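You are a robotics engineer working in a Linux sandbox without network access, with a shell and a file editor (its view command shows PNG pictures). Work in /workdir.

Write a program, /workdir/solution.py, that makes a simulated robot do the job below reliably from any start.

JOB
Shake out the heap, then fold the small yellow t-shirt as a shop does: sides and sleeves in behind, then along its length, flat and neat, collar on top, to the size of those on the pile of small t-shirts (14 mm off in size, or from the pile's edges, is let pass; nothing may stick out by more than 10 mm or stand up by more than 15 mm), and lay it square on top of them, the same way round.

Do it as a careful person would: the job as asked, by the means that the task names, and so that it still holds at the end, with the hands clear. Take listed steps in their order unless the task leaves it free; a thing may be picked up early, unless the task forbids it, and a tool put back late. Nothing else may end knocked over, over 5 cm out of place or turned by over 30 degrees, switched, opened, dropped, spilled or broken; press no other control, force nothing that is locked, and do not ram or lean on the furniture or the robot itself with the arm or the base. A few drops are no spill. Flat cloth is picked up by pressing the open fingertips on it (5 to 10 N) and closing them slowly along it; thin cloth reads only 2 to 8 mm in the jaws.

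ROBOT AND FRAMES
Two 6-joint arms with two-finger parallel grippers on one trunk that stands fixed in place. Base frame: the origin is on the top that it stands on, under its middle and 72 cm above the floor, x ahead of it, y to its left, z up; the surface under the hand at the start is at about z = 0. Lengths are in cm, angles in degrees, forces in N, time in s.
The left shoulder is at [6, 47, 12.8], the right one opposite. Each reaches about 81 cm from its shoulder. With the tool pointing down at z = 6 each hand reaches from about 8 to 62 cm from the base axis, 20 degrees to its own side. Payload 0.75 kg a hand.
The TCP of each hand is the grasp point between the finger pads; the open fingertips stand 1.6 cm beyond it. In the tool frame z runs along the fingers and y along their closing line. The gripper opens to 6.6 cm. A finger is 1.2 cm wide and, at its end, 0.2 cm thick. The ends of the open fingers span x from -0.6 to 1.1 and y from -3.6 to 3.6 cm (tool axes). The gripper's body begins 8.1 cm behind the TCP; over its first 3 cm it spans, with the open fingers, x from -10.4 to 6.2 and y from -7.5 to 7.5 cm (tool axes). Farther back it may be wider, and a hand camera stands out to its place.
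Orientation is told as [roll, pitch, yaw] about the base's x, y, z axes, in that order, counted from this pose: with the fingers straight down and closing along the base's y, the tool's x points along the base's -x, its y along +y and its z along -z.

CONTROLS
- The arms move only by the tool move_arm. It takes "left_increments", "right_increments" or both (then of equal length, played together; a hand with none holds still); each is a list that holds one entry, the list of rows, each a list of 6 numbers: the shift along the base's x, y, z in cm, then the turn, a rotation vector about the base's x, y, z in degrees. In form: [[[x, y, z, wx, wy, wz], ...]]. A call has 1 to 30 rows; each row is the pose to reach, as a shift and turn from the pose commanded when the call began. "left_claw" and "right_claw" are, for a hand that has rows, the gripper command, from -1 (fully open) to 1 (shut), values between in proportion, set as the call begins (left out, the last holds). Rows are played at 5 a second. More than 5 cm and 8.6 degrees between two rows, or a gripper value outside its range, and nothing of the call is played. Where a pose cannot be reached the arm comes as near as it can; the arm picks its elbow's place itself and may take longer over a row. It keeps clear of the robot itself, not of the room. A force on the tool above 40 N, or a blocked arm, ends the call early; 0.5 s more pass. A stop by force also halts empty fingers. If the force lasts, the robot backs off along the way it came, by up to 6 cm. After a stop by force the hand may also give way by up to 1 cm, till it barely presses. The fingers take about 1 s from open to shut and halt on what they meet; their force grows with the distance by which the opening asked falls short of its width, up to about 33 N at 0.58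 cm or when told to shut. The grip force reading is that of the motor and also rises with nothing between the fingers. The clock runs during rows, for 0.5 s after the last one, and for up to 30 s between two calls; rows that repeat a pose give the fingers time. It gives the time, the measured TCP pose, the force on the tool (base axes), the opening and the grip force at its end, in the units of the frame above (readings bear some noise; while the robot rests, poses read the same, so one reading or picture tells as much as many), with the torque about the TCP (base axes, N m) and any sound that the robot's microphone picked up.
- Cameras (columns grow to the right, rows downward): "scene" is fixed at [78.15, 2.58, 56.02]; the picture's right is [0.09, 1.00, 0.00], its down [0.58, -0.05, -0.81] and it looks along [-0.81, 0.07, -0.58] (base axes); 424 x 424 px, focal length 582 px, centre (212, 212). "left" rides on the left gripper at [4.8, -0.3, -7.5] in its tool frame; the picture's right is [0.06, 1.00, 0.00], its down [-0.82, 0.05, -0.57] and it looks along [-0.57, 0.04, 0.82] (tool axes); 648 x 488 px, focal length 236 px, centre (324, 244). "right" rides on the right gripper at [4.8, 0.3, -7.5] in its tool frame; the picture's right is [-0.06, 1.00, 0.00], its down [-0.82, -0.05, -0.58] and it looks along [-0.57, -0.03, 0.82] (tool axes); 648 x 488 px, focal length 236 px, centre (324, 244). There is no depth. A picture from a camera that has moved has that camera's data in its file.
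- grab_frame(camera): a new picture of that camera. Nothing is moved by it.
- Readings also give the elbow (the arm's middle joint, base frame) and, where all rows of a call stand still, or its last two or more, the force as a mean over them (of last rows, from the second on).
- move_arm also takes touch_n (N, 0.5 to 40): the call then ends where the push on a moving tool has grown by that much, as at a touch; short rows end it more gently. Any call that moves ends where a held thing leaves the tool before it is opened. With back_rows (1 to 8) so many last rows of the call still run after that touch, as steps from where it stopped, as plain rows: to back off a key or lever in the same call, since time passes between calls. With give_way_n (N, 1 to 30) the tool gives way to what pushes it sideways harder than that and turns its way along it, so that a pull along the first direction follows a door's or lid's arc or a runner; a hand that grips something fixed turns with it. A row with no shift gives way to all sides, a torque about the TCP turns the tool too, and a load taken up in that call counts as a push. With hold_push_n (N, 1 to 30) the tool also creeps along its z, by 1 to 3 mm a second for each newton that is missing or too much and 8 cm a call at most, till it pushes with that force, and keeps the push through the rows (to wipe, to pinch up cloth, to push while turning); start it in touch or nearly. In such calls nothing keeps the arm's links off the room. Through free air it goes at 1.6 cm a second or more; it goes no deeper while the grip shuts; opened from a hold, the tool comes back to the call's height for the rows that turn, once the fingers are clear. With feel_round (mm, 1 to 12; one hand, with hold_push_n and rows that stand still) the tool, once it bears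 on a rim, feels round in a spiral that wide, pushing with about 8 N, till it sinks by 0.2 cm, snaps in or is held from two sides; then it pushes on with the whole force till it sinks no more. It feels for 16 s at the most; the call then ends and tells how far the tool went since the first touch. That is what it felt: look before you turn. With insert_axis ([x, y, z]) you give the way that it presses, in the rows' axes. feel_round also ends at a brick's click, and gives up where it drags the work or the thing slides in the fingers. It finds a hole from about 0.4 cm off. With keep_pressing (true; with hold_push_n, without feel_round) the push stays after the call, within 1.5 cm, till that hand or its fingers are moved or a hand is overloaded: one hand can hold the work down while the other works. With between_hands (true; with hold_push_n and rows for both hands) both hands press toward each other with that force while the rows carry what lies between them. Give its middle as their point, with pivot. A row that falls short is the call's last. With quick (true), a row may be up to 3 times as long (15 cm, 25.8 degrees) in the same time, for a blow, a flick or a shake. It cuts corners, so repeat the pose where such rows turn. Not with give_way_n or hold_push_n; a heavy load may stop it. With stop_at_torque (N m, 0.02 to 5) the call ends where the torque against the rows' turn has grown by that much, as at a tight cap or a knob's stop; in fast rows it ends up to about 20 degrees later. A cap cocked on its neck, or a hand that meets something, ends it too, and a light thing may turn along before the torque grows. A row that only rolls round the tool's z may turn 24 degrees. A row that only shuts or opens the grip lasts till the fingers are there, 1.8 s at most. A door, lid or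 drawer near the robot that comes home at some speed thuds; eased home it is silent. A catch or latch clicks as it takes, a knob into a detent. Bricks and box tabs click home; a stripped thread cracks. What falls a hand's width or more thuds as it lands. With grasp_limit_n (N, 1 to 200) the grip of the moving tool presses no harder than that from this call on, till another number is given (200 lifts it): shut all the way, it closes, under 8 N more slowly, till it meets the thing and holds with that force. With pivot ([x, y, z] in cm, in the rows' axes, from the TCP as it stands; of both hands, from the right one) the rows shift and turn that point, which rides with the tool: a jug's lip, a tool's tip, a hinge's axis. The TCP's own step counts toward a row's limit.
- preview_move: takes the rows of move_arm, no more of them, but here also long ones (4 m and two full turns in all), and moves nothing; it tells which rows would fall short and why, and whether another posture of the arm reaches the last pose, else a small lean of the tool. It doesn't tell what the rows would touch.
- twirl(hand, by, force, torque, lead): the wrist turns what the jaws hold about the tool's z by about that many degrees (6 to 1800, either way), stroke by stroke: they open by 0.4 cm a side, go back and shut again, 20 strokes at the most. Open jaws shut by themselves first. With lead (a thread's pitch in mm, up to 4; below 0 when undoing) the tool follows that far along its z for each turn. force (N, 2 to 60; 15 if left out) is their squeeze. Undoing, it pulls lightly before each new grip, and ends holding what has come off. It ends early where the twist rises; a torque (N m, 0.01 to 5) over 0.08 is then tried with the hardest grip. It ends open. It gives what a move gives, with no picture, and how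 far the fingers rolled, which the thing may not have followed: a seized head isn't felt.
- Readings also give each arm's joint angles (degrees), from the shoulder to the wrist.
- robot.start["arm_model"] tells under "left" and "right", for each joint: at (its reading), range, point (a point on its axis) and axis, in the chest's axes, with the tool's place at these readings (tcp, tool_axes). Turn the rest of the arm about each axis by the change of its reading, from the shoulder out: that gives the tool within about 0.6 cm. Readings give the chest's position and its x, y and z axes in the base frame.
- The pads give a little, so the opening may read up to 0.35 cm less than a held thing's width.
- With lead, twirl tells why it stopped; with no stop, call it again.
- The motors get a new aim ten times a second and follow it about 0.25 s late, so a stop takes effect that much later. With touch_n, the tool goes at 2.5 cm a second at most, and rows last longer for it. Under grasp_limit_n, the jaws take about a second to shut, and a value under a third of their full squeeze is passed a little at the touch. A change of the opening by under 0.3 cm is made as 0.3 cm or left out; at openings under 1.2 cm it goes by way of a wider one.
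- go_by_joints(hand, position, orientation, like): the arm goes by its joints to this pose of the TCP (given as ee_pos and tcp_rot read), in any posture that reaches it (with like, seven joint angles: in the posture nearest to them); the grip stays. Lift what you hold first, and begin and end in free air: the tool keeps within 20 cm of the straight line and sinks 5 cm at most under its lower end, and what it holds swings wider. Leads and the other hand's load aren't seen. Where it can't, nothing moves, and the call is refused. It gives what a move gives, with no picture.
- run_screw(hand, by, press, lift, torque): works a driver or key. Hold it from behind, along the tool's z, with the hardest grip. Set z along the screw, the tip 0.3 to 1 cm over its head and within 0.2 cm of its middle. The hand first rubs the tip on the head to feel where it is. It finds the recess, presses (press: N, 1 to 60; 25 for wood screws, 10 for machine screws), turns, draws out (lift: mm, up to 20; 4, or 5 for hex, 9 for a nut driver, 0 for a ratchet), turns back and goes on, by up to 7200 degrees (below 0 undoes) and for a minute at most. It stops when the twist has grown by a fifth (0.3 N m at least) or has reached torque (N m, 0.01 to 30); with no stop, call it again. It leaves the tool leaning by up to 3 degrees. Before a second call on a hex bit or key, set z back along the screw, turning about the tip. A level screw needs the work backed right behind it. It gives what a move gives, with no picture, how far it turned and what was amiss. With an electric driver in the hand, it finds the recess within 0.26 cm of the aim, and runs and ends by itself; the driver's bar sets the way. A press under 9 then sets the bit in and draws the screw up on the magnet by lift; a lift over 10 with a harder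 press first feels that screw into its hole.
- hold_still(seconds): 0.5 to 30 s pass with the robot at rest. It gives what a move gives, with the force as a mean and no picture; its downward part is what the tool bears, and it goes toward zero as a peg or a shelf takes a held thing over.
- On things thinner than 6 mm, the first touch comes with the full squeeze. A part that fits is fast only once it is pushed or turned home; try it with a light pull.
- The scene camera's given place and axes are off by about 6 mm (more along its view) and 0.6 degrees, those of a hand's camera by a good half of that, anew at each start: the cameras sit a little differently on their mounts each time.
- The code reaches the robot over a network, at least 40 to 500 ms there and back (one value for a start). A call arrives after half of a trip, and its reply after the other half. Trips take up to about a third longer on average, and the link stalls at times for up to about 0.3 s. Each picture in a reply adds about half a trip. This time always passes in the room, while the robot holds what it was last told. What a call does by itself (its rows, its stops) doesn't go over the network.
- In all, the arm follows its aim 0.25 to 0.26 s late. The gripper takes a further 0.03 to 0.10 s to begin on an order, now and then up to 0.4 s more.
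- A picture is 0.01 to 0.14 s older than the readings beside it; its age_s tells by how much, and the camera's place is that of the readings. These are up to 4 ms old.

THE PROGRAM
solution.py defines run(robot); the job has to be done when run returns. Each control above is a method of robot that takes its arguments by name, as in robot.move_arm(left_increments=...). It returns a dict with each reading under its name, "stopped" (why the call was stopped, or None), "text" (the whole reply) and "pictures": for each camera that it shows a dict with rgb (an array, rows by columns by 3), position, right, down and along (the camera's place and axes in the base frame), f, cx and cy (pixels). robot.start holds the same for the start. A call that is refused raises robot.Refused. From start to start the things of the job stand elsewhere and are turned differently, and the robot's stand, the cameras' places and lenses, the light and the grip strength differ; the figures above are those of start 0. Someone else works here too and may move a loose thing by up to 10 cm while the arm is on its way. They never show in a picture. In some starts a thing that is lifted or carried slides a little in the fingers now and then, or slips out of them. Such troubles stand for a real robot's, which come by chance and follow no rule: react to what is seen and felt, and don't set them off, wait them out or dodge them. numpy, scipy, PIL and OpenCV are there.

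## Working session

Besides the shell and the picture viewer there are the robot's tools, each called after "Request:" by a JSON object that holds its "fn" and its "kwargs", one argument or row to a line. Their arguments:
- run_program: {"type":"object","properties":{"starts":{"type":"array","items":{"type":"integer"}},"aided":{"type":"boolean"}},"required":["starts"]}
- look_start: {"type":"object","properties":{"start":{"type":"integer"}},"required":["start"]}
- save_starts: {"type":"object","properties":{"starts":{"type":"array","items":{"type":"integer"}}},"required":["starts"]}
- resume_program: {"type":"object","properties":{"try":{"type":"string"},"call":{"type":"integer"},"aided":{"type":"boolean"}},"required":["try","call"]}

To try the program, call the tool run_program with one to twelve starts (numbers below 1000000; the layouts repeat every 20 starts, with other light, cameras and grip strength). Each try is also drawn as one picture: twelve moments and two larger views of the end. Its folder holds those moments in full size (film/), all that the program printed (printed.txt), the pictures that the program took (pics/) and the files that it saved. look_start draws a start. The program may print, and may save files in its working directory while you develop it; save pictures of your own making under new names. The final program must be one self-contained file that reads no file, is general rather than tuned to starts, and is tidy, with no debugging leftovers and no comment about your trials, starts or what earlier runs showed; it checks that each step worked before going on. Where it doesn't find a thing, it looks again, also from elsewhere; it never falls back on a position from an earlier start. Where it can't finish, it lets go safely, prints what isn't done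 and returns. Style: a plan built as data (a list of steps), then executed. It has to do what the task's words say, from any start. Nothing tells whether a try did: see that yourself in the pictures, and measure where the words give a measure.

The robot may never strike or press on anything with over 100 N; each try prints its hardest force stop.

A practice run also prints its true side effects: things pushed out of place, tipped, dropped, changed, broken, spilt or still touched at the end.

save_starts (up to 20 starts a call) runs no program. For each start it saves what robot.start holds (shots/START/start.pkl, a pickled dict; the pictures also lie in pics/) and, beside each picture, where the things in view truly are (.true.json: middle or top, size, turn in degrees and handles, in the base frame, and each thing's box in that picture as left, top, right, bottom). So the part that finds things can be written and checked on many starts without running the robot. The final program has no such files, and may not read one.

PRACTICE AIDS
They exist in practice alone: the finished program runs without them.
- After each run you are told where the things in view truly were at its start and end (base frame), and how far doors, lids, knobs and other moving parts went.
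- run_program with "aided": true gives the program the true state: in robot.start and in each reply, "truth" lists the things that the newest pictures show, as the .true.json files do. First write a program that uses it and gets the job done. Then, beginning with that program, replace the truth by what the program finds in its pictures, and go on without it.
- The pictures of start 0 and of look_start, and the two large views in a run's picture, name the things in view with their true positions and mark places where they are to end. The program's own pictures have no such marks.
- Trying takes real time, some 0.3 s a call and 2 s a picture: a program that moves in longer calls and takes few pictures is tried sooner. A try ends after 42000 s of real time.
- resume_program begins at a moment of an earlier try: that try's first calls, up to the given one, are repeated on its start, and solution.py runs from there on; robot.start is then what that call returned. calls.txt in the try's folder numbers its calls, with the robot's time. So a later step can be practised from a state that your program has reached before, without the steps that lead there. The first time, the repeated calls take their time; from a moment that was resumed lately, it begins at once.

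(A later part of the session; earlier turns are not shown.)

View /workdir/view/a.jpg

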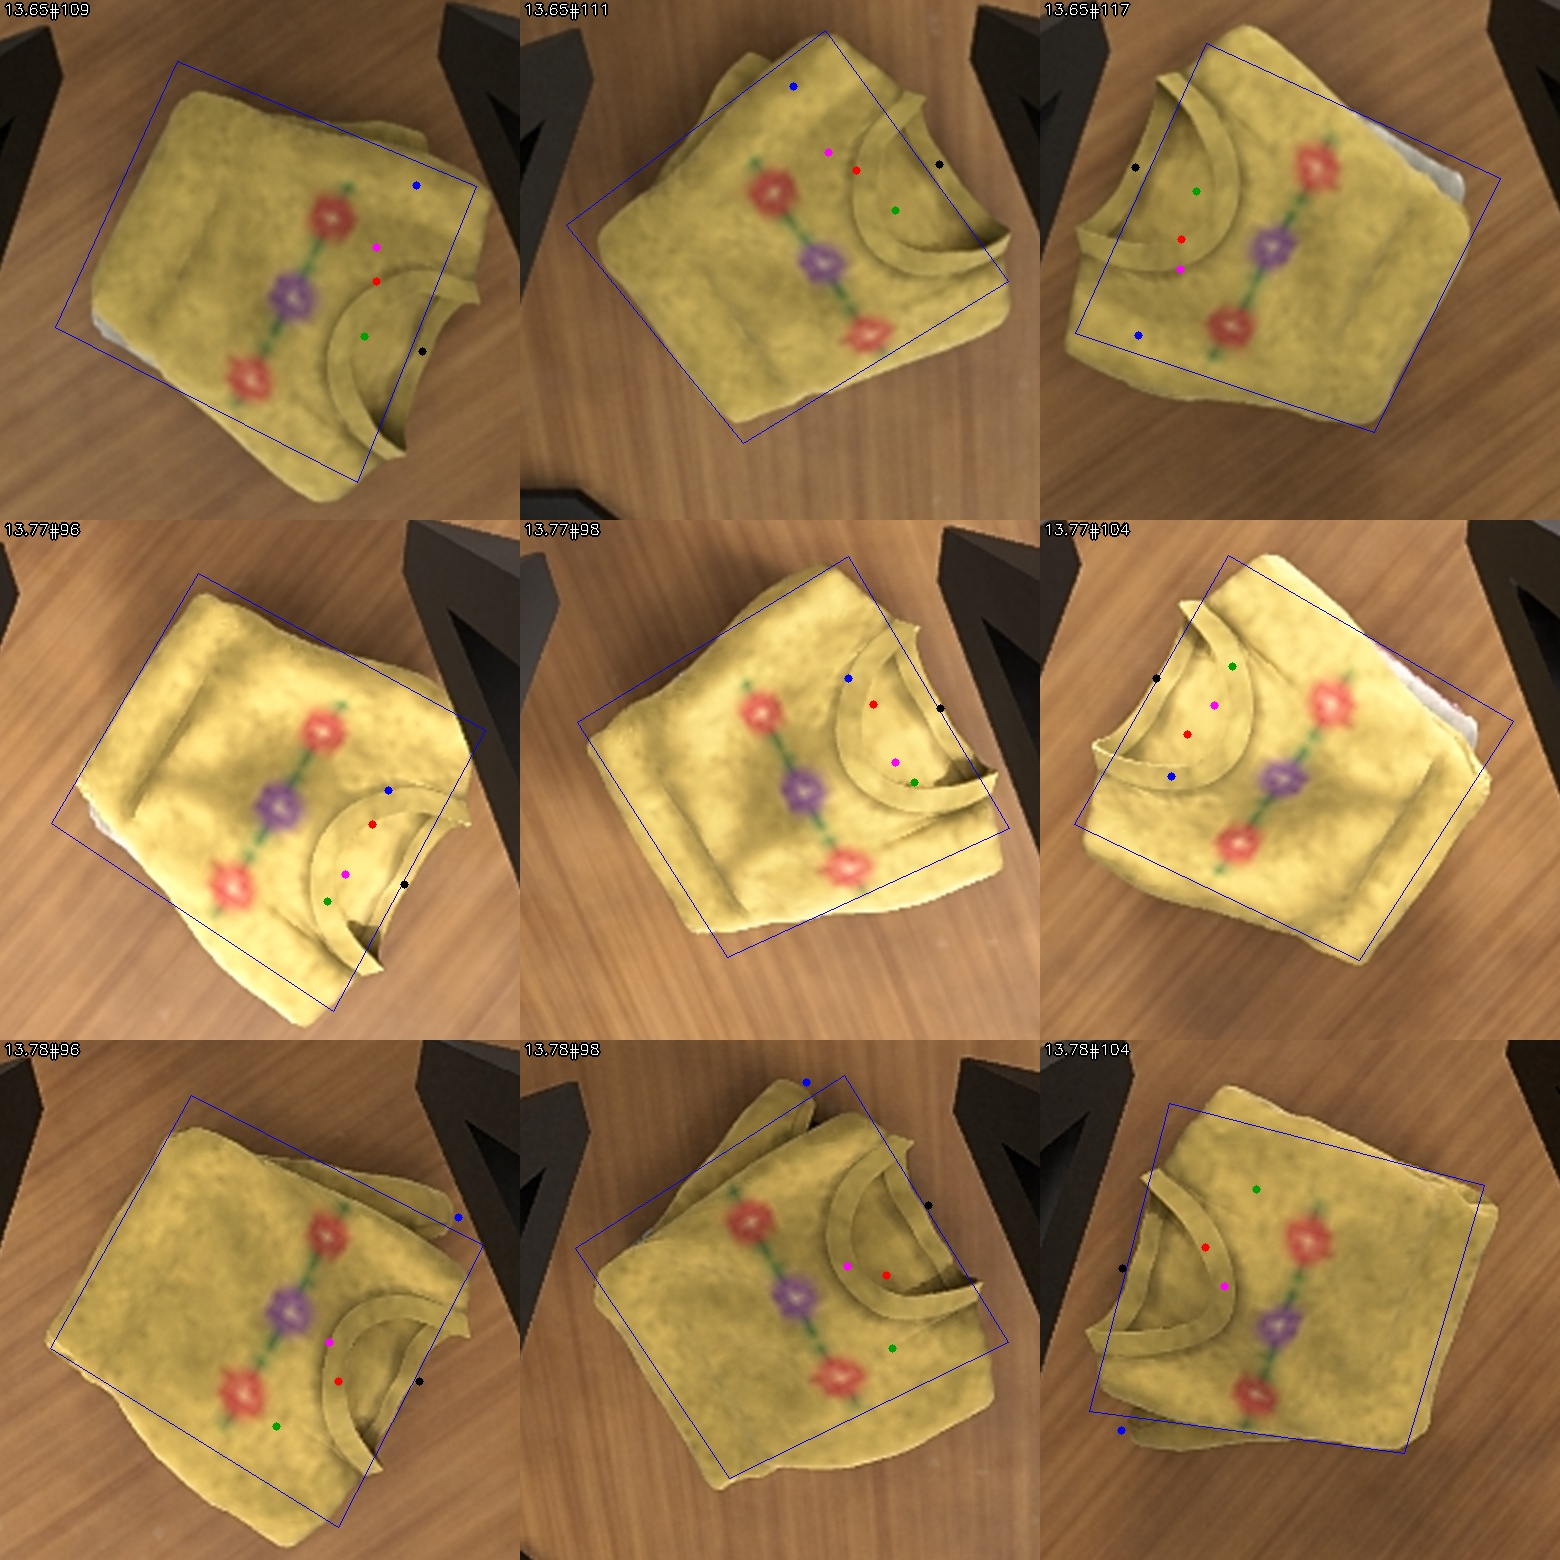

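```bash
cd /workdir; wc -l src/*.py; cat build.sh; cat solution.py; cat src/a_base.py
```

```text
  150 src/a_base.py
  198 src/b_see.py
   89 src/c_move.py
  201 src/d_cloth.py
  100 src/e_find.py
  241 src/f_hands.py
   76 src/g_push.py
  118 src/h_routes.py
  380 src/i_job.py
 1553 total
#!/bin/sh
cd /workdir; cat src/[a-z]_*.py > dev/core.py
import sys; sys.path.insert(0,'/workdir/dev')
import core, time, traceback
from rec import Rec, start_number
STARTS=[61,62,65,68,69,70,71,77,78,60,66,67]
A={-1:(6.1,5.4),1:(6.7,5.2)}; B={-1:(6.3,4.8),1:(6.9,4.6)}; C={-1:(6.0,6.0),1:(6.5,5.8)}
V=[(A,1.1),(A,1.7),(B,1.1),(B,1.7),(C,1.1),(C,1.7),(A,1.4),(B,1.4),(C,1.4),(A,1.4),(B,1.4),(C,1.4)]
def run(robot):
    R=Rec(robot,limit=100); n=start_number(); k=STARTS.index(n) if n in STARTS else n%12
    core.CREASES,core.LIFT_INSET=V[k]; R.say('variant',V[k])
    try: core.run(R)
    except TimeoutError: R.say('timeout')
    except Exception: R.say('crash',traceback.format_exc())
import contextlib
import itertools
from typing import NamedTuple

import cv2
import numpy as np
from scipy.ndimage import (binary_fill_holes, distance_transform_edt, gaussian_filter1d, map_coordinates,
                           maximum_filter1d, minimum_filter1d)
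from scipy.optimize import least_squares
from scipy.spatial import cKDTree
from scipy.spatial.transform import Rotation

# ---------------------------------------------------------------- geometry

HANDS = ("left", "right")
SIDE = {"left": 1, "right": -1}
OTHER = {"left": "right", "right": "left"}
SHOULDER = {hand: np.array([6.0, 47.0 * SIDE[hand], 12.8]) for hand in HANDS}
UPPER_ARM, FOREARM, WRIST_TO_TIP, TCP_TO_TIP = 30.6, 30.0, 21.6, 1.6
FULL_GAP = 6.6
UP = np.array([0.0, 0.0, 1.0])


def norm(v):
    return np.sqrt(np.square(v).sum(-1))


def unit(v):
    return np.asarray(v, float) / np.maximum(norm(v), 1e-9)[..., None]


def dot(a, b):
    return (a * b).sum(-1)


def cross(a, b):
    return a[..., [1, 2, 0]] * b[..., [2, 0, 1]] - a[..., [2, 0, 1]] * b[..., [1, 2, 0]]


def at(point, z=0.0):
    """The point at height z over or under the given one."""
    return np.array([point[0], point[1], z], float)


def heading(degrees):
    return np.array([np.cos(np.radians(degrees)), np.sin(np.radians(degrees)), 0.0])


def azimuth(v):
    return np.degrees(np.arctan2(v[1], v[0]))


def wrap(degrees):
    return (degrees + 180) % 360 - 180


def turn(vector):
    """Rotation matrix of a rotation vector in degrees."""
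    return cv2.Rodrigues(np.radians(np.asarray(vector, float)))[0]


def turn_between(a, b):
    return Rotation.from_matrix(b @ a.T).as_rotvec(degrees=True)


def attitude(yaw, lean=0.0, toward=None):
    """The fingers turned by yaw, their tips leaning toward an azimuth (the yaw, if none is given)."""
    return turn(lean * heading((yaw if toward is None else toward) - 90)) @ turn(yaw * UP)


class Pose(NamedTuple):
    """The point between the fingertips, and the hand's turn from pointing straight down."""
    tip: np.ndarray
    rot: np.ndarray

    @property
    def tcp(self):
        return self.tip + TCP_TO_TIP * self.rot[:, 2]

    def shifted(self, by):
        return Pose(self.tip + by, self.rot)

    def toward(self, other, part):
        return Pose(self.tip + part * (other.tip - self.tip),
                    turn(part * turn_between(self.rot, other.rot)) @ self.rot)


def outward(hand, point):
    """Azimuth of a point as seen from the hand's shoulder."""
    return azimuth(at(point) - SHOULDER[hand])


def joint_lines(hand, pose):
    """A point on each of the six joint axes and its direction, from the shoulder out. Takes many poses at once."""
    shoulder, along = SHOULDER[hand], -pose.rot[..., 2]
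    wrist = pose.tip - WRIST_TO_TIP * along
    reach, span = unit(wrist - shoulder), np.clip(norm(wrist - shoulder), 5, UPPER_ARM + FOREARM - 0.01)[..., None]
    across = unit(cross(UP, reach))
    ahead = (UPPER_ARM ** 2 + span ** 2 - FOREARM ** 2) / (2 * span)
    elbow = shoulder + ahead * reach + np.sqrt(UPPER_ARM ** 2 - ahead ** 2) * cross(reach, across)
    forearm = unit(wrist - elbow)
    hinge = unit(cross(forearm, along))
    return [(shoulder, UP), (shoulder, across), (elbow, across), (wrist, forearm), (wrist, hinge), (wrist, along)]


def displaced(lines, offsets, point, rot):
    """Where a frame on the hand gets to when each joint is turned by its offset."""
    for (origin, axis), offset in zip(lines[::-1], offsets[::-1]):
        step = turn(axis * offset)
        point, rot = origin + step @ (point - origin), step @ rot
    return point, rot


# Balls (x, y, z, radius) round the fingers, their rail, the camera, the motor and the wrist, from the fingertips.
HAND_BALLS = np.array([[0, 0, 1.5, 1.5], [0, -2, 6.5, 2.6], [0, 2, 6.5, 2.6], [0, -5, 11.2, 3.4], [0, 5, 11.2, 3.4],
                       [-3, 0, 12, 4], [7, 0, 13, 4.6], [0, 0, 17, 4], [0, 0, 21.6, 4.5]])
FOREARM_BALLS = np.linspace(0.2, 1, 5)[:, None]
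RADII = np.r_[HAND_BALLS[:, 3], np.full(len(FOREARM_BALLS), 4.0)]


def arm_balls(hand, pose):
    """The middles of balls that cover the hand and the forearm."""
    (elbow, _), (wrist, _) = joint_lines(hand, pose)[2:4]
    return np.concatenate([pose.tip + HAND_BALLS[:, :3] @ pose.rot.swapaxes(-1, -2),
                           wrist[..., None, :] + FOREARM_BALLS * (elbow - wrist)[..., None, :]], -2)


def room_between(poses):
    a, b = (arm_balls(hand, poses[hand]) for hand in HANDS)
    return (norm(a[..., None, :] - b[..., None, :, :]) - RADII[:, None] - RADII).min((-1, -2))


def wrist_roll(hand, pose):
    hinge = joint_lines(hand, pose)[4][1]
    return np.degrees(np.arctan2(dot(hinge, pose.rot[..., 0]), dot(hinge, pose.rot[..., 1])))


def in_reach(hand, pose, spare=1.0):
    """Whether the arm gets there with its wrist bent and clear of the table, the post, the wall and itself."""
    _, (shoulder, across), (elbow, _), (wrist, forearm), (_, hinge), (_, along) = joint_lines(hand, pose)
    bend = np.degrees(np.arccos(np.clip(dot(forearm, along), -1, 1)))
    balls, body = arm_balls(hand, pose), slice(3, len(HAND_BALLS))
    own_arm = [at(shoulder, 4)] + [shoulder + part * (elbow - shoulder)[..., None, :] for part in np.arange(0, 1, 0.2)]
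    margins = [norm(wrist - shoulder) - 14, 59.8 - norm(wrist - shoulder), (elbow[..., 2] - 24) / 1.5,
               (bend - 12) / 6, (121 - bend) / 4, (dot(hinge, across) + 0.5) / 0.3,
               (dot(hinge, pose.rot[..., 1]) + 0.98) / 0.05, SHOULDER["left"][1] + 2.5 - elbow[..., 1],
               (balls[..., body, 2] - RADII[body]).min(-1),
               (norm(balls[..., :2]) - RADII - np.where(balls[..., 2] < 10, 4.0, 2.5)).min(-1),
               *((norm(balls[..., body, :] - spot) - RADII[body]).min(-1) - 5 for spot in own_arm)]
    return np.min(margins, 0) > spare
```

```bash
cd /workdir; cat src/c_move.py src/f_hands.py
```

```text
# ---------------------------------------------------------------- arms

SAG = 1.1  # A hand that has borne on something hangs lower by this much once it is free.


class Setback(Exception):
    """A step did not work out."""


class Spoilt(Setback):
    """The shirt does not lie as it should and has to be shaken out again."""


class Arms:
    """Moves the fingertips to true poses, making up for the errors that the cameras have shown."""

    def __init__(self, robot):
        self.robot, self.state = robot, robot.start
        self.errors = {name: 0 * spread for name, spread in SPREAD.items()}
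        self.command = {hand: self.reading(hand) for hand in HANDS}
        self.aim = dict(self.command)
        self.table_colours = {}

    def reading(self, hand):
        rot = Rotation.from_euler("xyz", self.state[hand + "_tcp_rot"], degrees=True).as_matrix()
        return Pose(np.array(self.state[hand + "_ee_pos"]) - TCP_TO_TIP * rot[:, 2], rot)

    def pose(self, hand):
        reading = self.reading(hand)
        return Pose(*displaced(joint_lines(hand, reading), self.errors[hand][:6], *reading))

    def gap(self, hand):
        return self.state[hand + "_finger_gap"]

    def look(self, camera, picture=None):
        picture = picture or self.robot.grab_frame(camera=camera)["pictures"][camera]
        hand = (self.reading(camera), self.gap(camera)) if camera in HANDS else ()
        view = View(camera, picture, *hand, table_colour=self.table_colours.get(camera))
        self.table_colours.setdefault(camera, view.table_colour)
        view.correct(self.errors[camera])
        return view

    def play(self, paths, gaps=None, **options):
        """Play one pose a row for each hand; gaps are the finger openings to set at the start."""
        count = max(map(len, paths.values()))
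        for first in range(0, count, 30):
            call, ends = dict(options), {}
            for hand, path in paths.items():
                poses = [path[min(row, len(path) - 1)] for row in range(first, min(first + 30, count))]
                told = [Pose(*displaced(joint_lines(hand, p), -self.errors[hand][:6], *p)) for p in poses]
                start = self.command[hand]
                call[hand + "_increments"] = [[np.r_[p.tcp - start.tcp, turn_between(start.rot, p.rot)].tolist()
                                               for p in told]]
                if gaps and hand in gaps:
                    call[hand + "_claw"] = float(1 - 2 * gaps[hand] / FULL_GAP)
                ends[hand] = told[-1], poses[-1]
            self.state = self.robot.move_arm(**call)
            arrived = not self.state["stopped"] and all(norm(self.reading(hand).tip - told.tip) < 4
                                                        for hand, (told, _) in ends.items())
            for hand in paths:
                self.command[hand], self.aim[hand] = ends[hand]
                if self.state["stopped"] or "hold_push_n" in options:
                    self.take_stock(hand, SAG)
                elif not arrived or "out of reach" in self.state["text"]:
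                    self.take_stock(hand)
            if not arrived:
                return False
        return True

    def take_stock(self, hand, sag=0.0):
        """Count the next move from where the hand has got to, which makes up for its trailing."""
        self.command[hand], self.aim[hand] = self.reading(hand).shifted(-sag * UP), self.pose(hand).shifted(-sag * UP)

    def move(self, *stations, gaps=None, step=4.5, rest=0, **options):
        """Go through stations ({hand: pose}) on straight lines, by step cm a row at the most."""
        quick = step > 4.5
        paths = {hand: [self.aim[hand]] for station in stations for hand in station}
        for station in stations:
            legs = {hand: (path[-1], station.get(hand, path[-1])) for hand, path in paths.items()}
            rows = max(max(norm(b.tip - a.tip) / step, norm(turn_between(a.rot, b.rot)) / (20 if quick else 7.5))
                       for a, b in legs.values())
            rows = max(1, int(np.ceil(rows)))
            for hand, (a, b) in legs.items():
                paths[hand] += [a.toward(b, (row + 1) / rows) for row in range(rows)]
        if quick:
            options["quick"] = True
        return self.play({hand: path[1:] + path[-1:] * rest for hand, path in paths.items()}, gaps, **options)




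# ---------------------------------------------------------------- taking hold of cloth

# From here the two hands' cameras see the whole work area, and each is out of the other's way.
PARK = {hand: Pose(np.array([27, 4 + 24.5 * SIDE[hand], 40]), attitude(-90 * SIDE[hand], 15)) for hand in HANDS}
MIDDLE = np.array([30.0, 6.0, 0.0])  # Of the part of the table that both hands reach.
CAMERA_PLACE = np.array([-4.8, 0, 9.1])
LEANS = np.array(sorted(((a, b, 0) for a, b in itertools.product(range(-60, 61, 5), repeat=2) if np.hypot(a, b) < 63),
                        key=norm))
LEAN_TURNS = Rotation.from_rotvec(LEANS, degrees=True).as_matrix()
HOVER, PINCH_FORCE, EMPTY_GAP = 4.0, 8.0, 0.11


class Grip(NamedTuple):
    """Where to pinch, the azimuth of the closing line, by how much it may differ, and the opening."""
    point: np.ndarray
    line: float
    play: float = 30
    gap: float = 3.5


def corner_grip(corner):
    return Grip(corner.point + 1.3 * corner.inward, azimuth(corner.inward) + 90, 45)


def wish(tip, spin=0.0, lean=0.0, toward=0.0):
    """A place for the fingertips, with the hand's turn from where it stood, upright, when it took hold."""
    return Pose(tip, attitude(spin, lean, toward))


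def holds(hand, grip, wishes):
    """The ways in which a hand can make a grip and then follow the wishes, as (cost, yaw, pose)."""
    spins = np.array([0] + [azimuth(rot[:, 0]) + outward(hand, grip.point) - outward(hand, tip) for tip, rot in wishes])
    for off, flip in itertools.product(np.arange(-grip.play, grip.play + 1, 15), (-90, 90)):
        yaw = grip.line + off + flip
        roll = abs(wrap(yaw - outward(hand, grip.point)) + spins).max()
        for lean in (0, 10, -10, 20, -20, 30, -28, 40):
            lowest_corner = attitude(yaw, lean) @ [np.interp(lean, [-10, 0, 10, 40], [0.6, 0, -0.6, -1.0]), 0, 0]
            pose = Pose(at(grip.point) - lowest_corner, attitude(yaw, lean))
            if roll < 160 and in_reach(hand, pose) and in_reach(hand, pose.shifted(HOVER * UP), 0.5):
                yield abs(off) / 30 + abs(lean) / 40 + (lean / 30) ** 2 + (roll / 125) ** 4, yaw, pose


def above(pose):
    return pose.shifted(HOVER * UP + 5 * pose.rot[:, 2])


def eased(station, before=None):
    """The same places with the hands leaning just enough for reach and room, and no wrist unwound since before."""
    poses, fits = {**PARK, **station}, dict.fromkeys(HANDS, np.array([0]))
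    for hand, (tip, rot) in station.items():
        leaning = Pose(tip, LEAN_TURNS @ rot)
        rolled = wrist_roll(hand, leaning) - wrist_roll(hand, (before or station)[hand])
        fits[hand] = np.flatnonzero(in_reach(hand, leaning) & (abs(rolled) < 170))
    for some in (slice(1), slice(30), slice(0, 150, 3), slice(0, None, 7)):
        pairs = dict(zip(HANDS, np.ix_(*(fits[hand][some] for hand in HANDS))))
        room = room_between({hand: Pose(tip, LEAN_TURNS[pairs[hand]] @ rot) for hand, (tip, rot) in poses.items()})
        if (room > 1).any():
            cost = np.where(room > 1, sum(norm(LEANS[pairs[hand]]) ** 2 for hand in HANDS), np.inf)
            best = dict(zip(HANDS, np.unravel_index(cost.argmin(), cost.shape)))
            return {hand: Pose(tip, LEAN_TURNS[fits[hand][some][best[hand]]] @ rot) for hand, (tip, rot) in station.items()}
    raise Setback("a place is out of reach")


def passable(start, end):
    longest = max(norm(pose.tip - start[hand].tip) for hand, pose in end.items())
    steps = [{hand: start[hand].toward(pose, part) for hand, pose in end.items()}
             for part in np.linspace(0, 1, 4 + int(longest / 8))]
    return (all(room_between({**PARK, **step}) > 0 and all(in_reach(*item, 0) for item in step.items())
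                for step in steps[1:-1])
            and all(abs(np.diff([wrist_roll(hand, step[hand]) for step in steps])).max() < 180 for hand in end))


def midway(hand, start, end):
    """The pose half way, with the wrist rolled the way round that its joint allows."""
    pose = start.toward(end, 0.5)
    roll = (wrist_roll(hand, start) + wrist_roll(hand, end)) / 2
    return Pose(pose.tip, pose.rot @ attitude(roll - wrist_roll(hand, pose)))


def way(start, end, halvings=3):
    """Stations that lead from start to end."""
    if passable(start, end):
        return [end]
    if not halvings:
        raise Setback("the way is blocked")
    middle = eased({hand: midway(hand, start[hand], pose) for hand, pose in end.items()})
    return way(start, middle, halvings - 1) + way(middle, end, halvings - 1)


def route_poses(start, yaws, wishes):
    stations = [start]
    for wished in wishes:
        end = eased({hand: Pose(tip, rot @ attitude(yaws[hand])) for hand, (tip, rot) in wished.items()}, stations[-1])
        stations += way(stations[-1], end)
    return stations[1:]


class Hold(NamedTuple):
    """For each hand its grip, and the yaw and the pose in which it makes it."""
    grips: dict
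    yaws: dict
    poses: dict


def choose_hold(grips, route):
    """Which hand makes which grip, and how, so that the route (a function of {hand: grip}) can be gone after it."""
    options = []
    for order in itertools.permutations(HANDS, len(grips)):
        shares = dict(zip(order, grips))
        if wishes := route(shares):
            for choice in itertools.product(*(holds(hand, grip, [wished[hand] for wished in wishes])
                                              for hand, grip in shares.items())):
                cost = sum(cost - SIDE[hand] * pose.tip[1] / 20 for hand, (cost, _, pose) in zip(order, choice))
                options.append((cost, shares, choice))
    tried = set()
    for _, shares, choice in sorted(options, key=lambda option: option[0]):
        yaws, poses = ({hand: hold[k] for hand, hold in zip(shares, choice)} for k in (1, 2))
        if len(tried) < 40 and tuple(yaws.items()) not in tried and room_between({**PARK, **poses}) > 1:
            tried.add(tuple(yaws.items()))
            with contextlib.suppress(Setback):
                way(PARK, eased({hand: above(pose) for hand, pose in poses.items()}))
                last = route_poses(poses, yaws, route(shares))[-1]
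                way(PARK, eased({hand: above(pose) for hand, pose in last.items()}))
                return Hold(shares, yaws, poses)
    raise Setback("the hands cannot get at the cloth there")


def viewpoints(target, slant, bearing, distance=30):
    """Poses of the right hand whose camera sees the target past the fingers, from that side; the easiest first."""
    sight = -np.cos(np.radians(slant)) * UP - np.sin(np.radians(slant)) * heading(bearing)
    poses = []
    for yaw in range(0, 360, 15):
        rot = attitude(yaw, slant, bearing + 180) @ attitude(0, -50)
        poses.append(Pose(target - distance * sight - rot @ CAMERA_PLACE, rot))
    return sorted((pose for pose in poses if in_reach("right", pose, 2)),
                  key=lambda pose: -pose.rot[2, 2] - 0.2 * pose.rot[:, 0] @ heading(outward("right", pose.tip)))


def outline_shift(patch, closer, point):
    """By how much a closer look shows the outline round a point shifted, and how ill it fits even so."""
    apart = norm(patch.outline - at(point))
    near = patch.outline[apart < apart.min() + 4]
    near = near[on_map(shrunk(closer.seen, 3), near) > 0.5]
    if len(near) < 6:
        return np.zeros(3), 0.0
    shifts = np.array([(x, y, 0) for x, y in itertools.product(np.arange(-1.5, 1.51, 0.1), repeat=2)])
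    misfits = np.minimum(abs(on_map(closer.depth, near + shifts[:, None])), 1.5).mean(1)
    best = np.argmin(misfits + 0.08 * norm(shifts))
    return shifts[best], misfits[best]


class Hands(Arms):
    """Pinches cloth, carries it along a route and lets go."""

    def __init__(self, robot):
        super().__init__(robot)
        self.yaws, self.taken_at, self.station = {}, {}, {}

    def park(self):
        stations = [PARK]
        with contextlib.suppress(Setback):
            stations = way(self.aim, PARK)
        if any(norm(self.aim[hand].tip - PARK[hand].tip) > 2 for hand in HANDS):
            self.move(*stations, step=10, rest=1, gaps=dict.fromkeys(HANDS, FULL_GAP))

    def survey(self, z=0.3):
        self.park()
        return Cloth([self.look(hand) for hand in HANDS], z)

    def look_from(self, target, slant, bearing):
        for pose in viewpoints(target, slant, bearing)[:8]:
            with contextlib.suppress(Setback):
                way(PARK, {"right": pose})
                self.go(*way(self.aim, {"right": pose}), step=10, rest=1, gaps={"right": FULL_GAP})
                break
        return self.look("right")

    def take(self, cloth, hold, floor=0.0, flat=True):
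        """Makes the grips of a hold after a close look at each, and tries them with a short lift."""
        poses = {hand: pose.shifted(floor * UP) for hand, pose in hold.poses.items()}
        self.go(*way(self.aim, {**PARK, **eased({hand: above(pose) for hand, pose in poses.items()})}),
                {hand: pose.shifted((HOVER + cloth.z - floor) * UP) for hand, pose in poses.items()},
                step=10, rest=1, gaps={hand: grip.gap for hand, grip in hold.grips.items()})
        self.yaws, self.taken_at, self.station = hold.yaws, {}, hold.poses
        for hand, grip in hold.grips.items():
            self.take_stock(hand)
            shift, misfit = outline_shift(cloth.patch, Cloth([self.look(hand)], cloth.z).patch, grip.point)
            self.robot.say("aim", hand, np.round(grip.point, 1), np.round(shift, 1), round(misfit, 2))  # DEV
            if misfit > (0.8 if flat else 1.4):
                raise Setback("the shirt is no longer where it was seen")
            if flat and misfit < 0.3:
                poses[hand] = poses[hand].shifted(shift)
        self.go(*({hand: pose.shifted(z * UP) for hand, pose in poses.items()} for z in (0.9, 0.1)), step=3)
        self.play({hand: [self.aim[hand]] * 3 for hand in poses}, dict.fromkeys(poses, 0), hold_push_n=PINCH_FORCE)
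        self.check_hold()
        self.taken_at = poses
        self.go({hand: self.aim[hand].shifted((SAG + 2.5) * UP) for hand in poses}, step=1.9, rest=1)
        self.check_hold()

    def go(self, *stations, **options):
        if not self.move(*stations, **options):
            raise Setback(self.state["stopped"] or "a hand did not get to its place")

    def check_hold(self):
        if any(self.gap(hand) < EMPTY_GAP for hand in self.yaws):
            raise Setback("the cloth is not in the fingers")

    def carry(self, wishes, **options):
        stations = route_poses(self.station, self.yaws, wishes)
        self.station = stations[-1]
        self.go(*stations, **options)
        self.check_hold()

    def let_go(self, brush=None, gap=3.0):
        """Opens the fingers, brushes them along to the wished places to lay the pinched ends down, and draws back."""
        ends = {hand: self.aim[hand] for hand in self.yaws}
        clear = {hand: pose.shifted(HOVER * UP) for hand, pose in ends.items()}
        with contextlib.suppress(Setback):
            ends = route_poses(self.station, self.yaws, [brush])[-1] if brush else ends
            clear = eased({hand: above(pose) for hand, pose in ends.items()})
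        paths = {hand: [self.aim[hand].toward(end, part) for part in (0.1, 0.4, 1)]
                 + [end.toward(clear[hand], part) for part in (0.25, 0.6, 1)] for hand, end in ends.items()}
        if paths:
            self.play(paths, dict.fromkeys(paths, gap), quick=True)
        self.yaws = {}

    def put_down(self):
        """Brings what is still held down: where it was taken if it hangs low, else drawn out over the free table."""
        holding = [hand for hand in self.yaws if hand in self.taken_at and self.gap(hand) > EMPTY_GAP]
        if holding:
            stations = [{hand: pose.shifted(UP) for hand, pose in self.taken_at.items()}]
            if max(self.aim[hand].tip[2] for hand in holding) > 27:
                drawn = np.mean([SIDE[hand] for hand in holding]) * np.array([0, 9, 0])
                with contextlib.suppress(Setback):
                    stations = route_poses(self.aim, self.yaws, [
                        {hand: wish(MIDDLE + shift + (0, 9 * SIDE[hand], 0)) for hand in self.yaws}
                        for shift in ((-6, 0, 38) - drawn, (12, 0, 2) + drawn)])
            self.move(*stations)
        self.let_go()
```

```bash
cd /workdir; cat src/h_routes.py src/g_push.py
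```

```text
# ---------------------------------------------------------------- the routes of the hands

class Lay(NamedTuple):
    """How a hanging shirt is drawn out on the table: where the hands end, their course and how long their run is."""
    end: np.ndarray
    course: float
    run: float

    @property
    def line(self):
        """The azimuth from the right hand to the left one."""
        return (self.course + 120) % 180 - 30


AWAY, SIDEWAYS, INWARD = Lay(at((46.5, 4.5)), 0, 30), Lay(at((27, -5.5)), -90, 21.5), Lay(at((14, 3)), 192, 35)
END_DROP, HEM_DROP, HEM_SPAN, WIDEST_SPAN = 28, 33, 23.5, 36
FOLDING_PLACE = Frame(at((47.05, 6.4)), 12.0)
# How far from the middle line the right (-1) and the left (1) side are creased, at the collar and at the hem.
# The creases run together, so that the lower half stays hidden behind the upper one.
CREASES = {-1: (6.1, 5.4), 1: (6.7, 5.2)}
SIDE_LIFTS = {-1: (13.3, 10.0), 1: (12.3, 9.0)}
LIFT_INSET, LIFT_GAP, UPPER_HALF = 1.6, 6.5, 18.5


class Hang:
    """A shirt that hangs from both hands by its drop."""

    def __init__(self, grips, drop, span=None):
        self.points, self.drop = {hand: grip.point for hand, grip in grips.items()}, drop
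        apart = self.points["left"] - self.points["right"]
        self.line, self.span = 90 + wrap(azimuth(apart) - 90), span or min(norm(apart) - 2, WIDEST_SPAN)

    def held(self, middle, z, line, slack=0.0, lean=0.0, toward=0.0):
        return {hand: wish(at(middle + SIDE[hand] * (self.span - slack) / 2 * heading(line), z),
                           line - self.line, lean, toward) for hand in HANDS}

    def lift(self, middle=MIDDLE, line=90):
        start, spin = np.mean(list(self.points.values()), 0), line - self.line
        return [{hand: wish(at(point + 0.2 * (middle - start), 7)) for hand, point in self.points.items()},
                self.held((start + middle) / 2, self.drop / 2 + 7, self.line + 0.3 * spin, 1),
                self.held(middle, self.drop + 3, self.line + 0.7 * spin), self.held(middle, self.drop + 5, line)]

    def lay(self, lay, lean=0.0, brush=0.0):
        """The last station is where the opened fingers brush to."""
        stations = ((lay.run, self.drop + 2.5, 0, 0), (lay.run - 0.5, min(self.drop, lay.run) - 0.5, 0, 0),
                    (6, 3.5, 0.5, 0.7), (0, 0.9, 1, 1), (-brush, 1.4, 1, 1))
        return [self.held(lay.end - back * heading(lay.course), z, lay.line, slack, part * lean, lay.course + 180)
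                for back, z, slack, part in stations]


def showing_places(hang, yaws, scene):
    """Where to hang the shirt so that the scene camera sees its lower end past the arms; the best first."""
    found = []
    for x, y, line in itertools.product((24, 30, 36, 42), (0, 6, 12), (70, 90, 110)):
        with contextlib.suppress(Setback):
            poses = eased({hand: Pose(tip, rot @ attitude(yaws[hand]))
                           for hand, (tip, rot) in hang.held(at((x, y)), hang.drop + 5, line).items()})
            targets = np.array([(x, y, z) + side * heading(line) for z in (2, 22) for side in (-5, 5)])
            sight = np.linspace(targets, scene.place, 25).reshape(-1, 1, 3)
            clear = min((norm(sight - arm_balls(*item)) - RADII).min() for item in poses.items())
            inside = (scene.centre - abs(scene.pixels(targets) - scene.centre)).min()
            square = abs(unit(at(scene.place - (x, y, 0))) @ heading(line + 90))
            detour = norm(at((x, y)) - MIDDLE) / 40 + abs(line - 90) / 150
            found.append((min(clear, 4) / 4 + min(inside, 20) / 30 + 2 * min(square, 0.8) - detour, at((x, y)), line))
    return [place[1:] for place in sorted(found, key=lambda place: -place[0])]


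def extent(patch, frame, axis, where, band=1.0):
    """The outline's least and greatest place across (axis 0) or down (axis 1), within a band of the other axis."""
    places = frame.place(patch.outline)
    within = places[abs(places[:, 1 - axis] - where) < band, axis]
    if not len(within):
        raise Spoilt("the shirt is out of shape")
    return within.min(), within.max()


def crease(side, down):
    return np.interp(down, [0, HEM_MIDDLE[1]], CREASES[side])


def side_grips(patch, frame, side):
    """At both ends of the crease: on the shoulder and on the hem."""
    shoulder, hem = CREASES[side]
    top, bottom = extent(patch, frame, 1, side * shoulder, 0.6)[0], extent(patch, frame, 1, side * hem, 0.6)[1]
    return [Grip(frame.point((shoulder, top + 1.7), side), frame.up + 90, 15, 3.0),
            Grip(frame.point((hem, bottom - 1.0), side), frame.up + 45 * side, 15, 3.4)]


def side_route(grips, frame, goal, side):
    """Lifts the crease till side and sleeve hang from it, then carries it out over them to its place in the goal."""
    def wishes(grip):
        across, down = frame.place(grip.point)
        height = np.interp(down, [0, HEM_MIDDLE[1]], SIDE_LIFTS[side])
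        for out, z, leaning, stretch, part in ((-2, 3, 0, 0.5, 0), *[(-height, height, 0.4, 0.9, 0)] * 2,
                                               (-6.8, 5.8, 0.8, 0.9, 0), (-4.5, 3.4, 1, 0.9, 0.15),
                                               (-1, 1.3, 1, 0.5, 1), (0, 1.9, 1, 0.5, 1)):
            place = across + side * out, down + stretch * np.sign(down - HEM_MIDDLE[1] / 2)
            yield wish(at((1 - part) * frame.point(place) + part * goal.point(place), z),
                       part * wrap(goal.up - frame.up), 30 * leaning, frame.up - 90 * side)

    return [dict(zip(grips, station)) for station in zip(*map(wishes, grips.values()))]


def length_route(grips, fold, pile):
    """Lifts the strip by its fold, sets both hanging ends on the pile's collar edge and draws the fold to the other."""
    ridge = LIFT_GAP / 2 - 0.7
    drop, end = UPPER_HALF - ridge, PILE_LENGTH / 2 - 0.6 - ridge
    sides = {hand: fold.place(grip.point)[0] for hand, grip in grips.items()}
    sides = {hand: across + 0.2 * np.sign(across) for hand, across in sides.items()}
    up = [{hand: wish(at(fold.point((across, 0)), z)) for hand, across in sides.items()}
          for z in (6, PILE_HEIGHT + drop + 1.5)]
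    down = [{hand: wish(at(pile.frame.point((across, place)), PILE_HEIGHT + z), wrap(pile.up - fold.up), lean, pile.up)
             for hand, across in sides.items()}
            for place, z, lean in ((-9.2, drop + 1.5, 0), (-8.8, drop - 1.8, 0), (-3.8, drop - 5.8, 6), (end - 4.4, 4.2, 21),
                                   (end, 1.4, 30), (end + ridge + 1.5, 2.3, 30))]
    return up + down


# ---------------------------------------------------------------- sliding the pile

PUSH_HEIGHT, TURN_DRAG = 1.0, 27.0


class Push(NamedTuple):
    """Two fingertips slide the pile along an arc: where they meet it, and the azimuth in which they face it."""
    pile: Box
    goal: Box
    touch: np.ndarray
    facing: float
    risk: float

    def at_part(self, part):
        """The place of the touch, and the pile's turn, after so much of the way."""
        spin, chord = wrap(self.goal.up - self.pile.up), self.goal.centre - self.pile.centre
        stretch = part * np.sinc(part * spin / 360) / np.sinc(spin / 360)
        centre = self.pile.centre + stretch * turn((part - 1) * spin / 2 * UP) @ chord
        return centre + turn(part * spin * UP) @ (self.touch - self.pile.centre), part * spin


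def plan_push(pile, goal):
    """The push along one arc to the goal. Its risk is under 1 where the fingers neither slip nor lose touch."""
    spin, chord = wrap(goal.up - pile.up), goal.centre - pile.centre
    course = azimuth(chord) - spin / 2
    quarter = round(wrap(course - pile.up) / 90)
    facing = pile.up + 90 * quarter
    depth, breadth = (pile.width, pile.length) if quarter % 2 else (pile.length, pile.width)
    slant = np.radians(wrap(course - facing))
    lever = -TURN_DRAG * np.radians(spin) / max(norm(chord), 0.1) / np.cos(slant) - depth / 2 * np.tan(slant)
    along = np.clip(lever, 5 - breadth / 2, breadth / 2 - 5)
    risk = max(abs(slant) / 0.4, abs(lever - along) / 1.5, abs(spin) / max(norm(chord), 0.1) / 4)
    return Push(pile, goal, pile.centre - depth / 2 * heading(facing) + along * heading(facing + 90), facing, risk)


def push_poses(push):
    """A hand and its poses: high before the pile, low before it, along the arc, back from it and high again."""
    for lean, hand, flip in itertools.product((22, 15, 8), HANDS[::-1], (0, 180)):
        def pose(part, back, z):
            touch, spin = push.at_part(part)
            facing = push.facing + spin
            return Pose(at(touch - back * heading(facing), z), attitude(facing + flip, lean, facing))

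        poses = [pose(0, 3.5, 13), pose(0, 3, 4), pose(0, 2.5, PUSH_HEIGHT),
                 *(pose(part, 0.6, PUSH_HEIGHT) for part in np.linspace(0, 1, 7)), pose(1, 3, 1.5), pose(1, 5, 13)]
        if all(in_reach(hand, p) for p in poses) and all(passable({hand: a}, {hand: b}) for a, b in zip(poses, poses[1:])):
            with contextlib.suppress(Setback):
                way(PARK, {hand: poses[-1]})
                return hand, way(PARK, {hand: poses[0]}), [{hand: p} for p in poses[1:]]
    raise Setback("no hand can push the pile that way")


def out_of_hand(pile):
    """By how much the pile stands too far for the left hand, or too near to the trunk for the right one."""
    stretch = max(norm(at(pile.frame.point((4.5, down)) - SHOULDER["left"])) for down in (-9, 9.5))
    return max(stretch - 68.3, 2 * (21 - pile.frame.point((-5.8, 9.5))[0]))


def pushes_into_reach(pile, outline):
    """Pushes that bring the pile within reach of both hands and keep it off the outline, with their costs."""
    for x, y, spin in itertools.product(range(22, 40), range(-26, -10), range(-25, 46, 5)):
        goal = pile._replace(centre=at((x, y)), up=pile.up + spin)
        if out_of_hand(goal) < 0 and goal.beyond(outline).min() > 2.5:
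            push = plan_push(pile, goal)
            yield (max(push.risk, 0.5) + norm(goal.centre - pile.centre) / 25 + abs(spin) / 100
                   + max(out_of_hand(goal), -2) / 4 + max(x - 29, 0) / 15), push


def pushes_toward(pile, home):
    """Pushes that end at or near the pile's own place, or else half way there, with their costs."""
    for part, x, y, spin in itertools.product((1, 0.5), *[(-6, -4, -2, -1, 0, 1, 2, 4, 6)] * 2, range(-24, 25, 6)):
        push = plan_push(pile, pile._replace(centre=pile.centre + part * (home.centre - pile.centre) + (x, y, 0),
                                             up=pile.up + part * wrap(home.up - pile.up) + spin))
        yield 4 * max(push.risk, 0.7) + np.hypot(x, y) + abs(spin) / 6 - 10 * part, push
```

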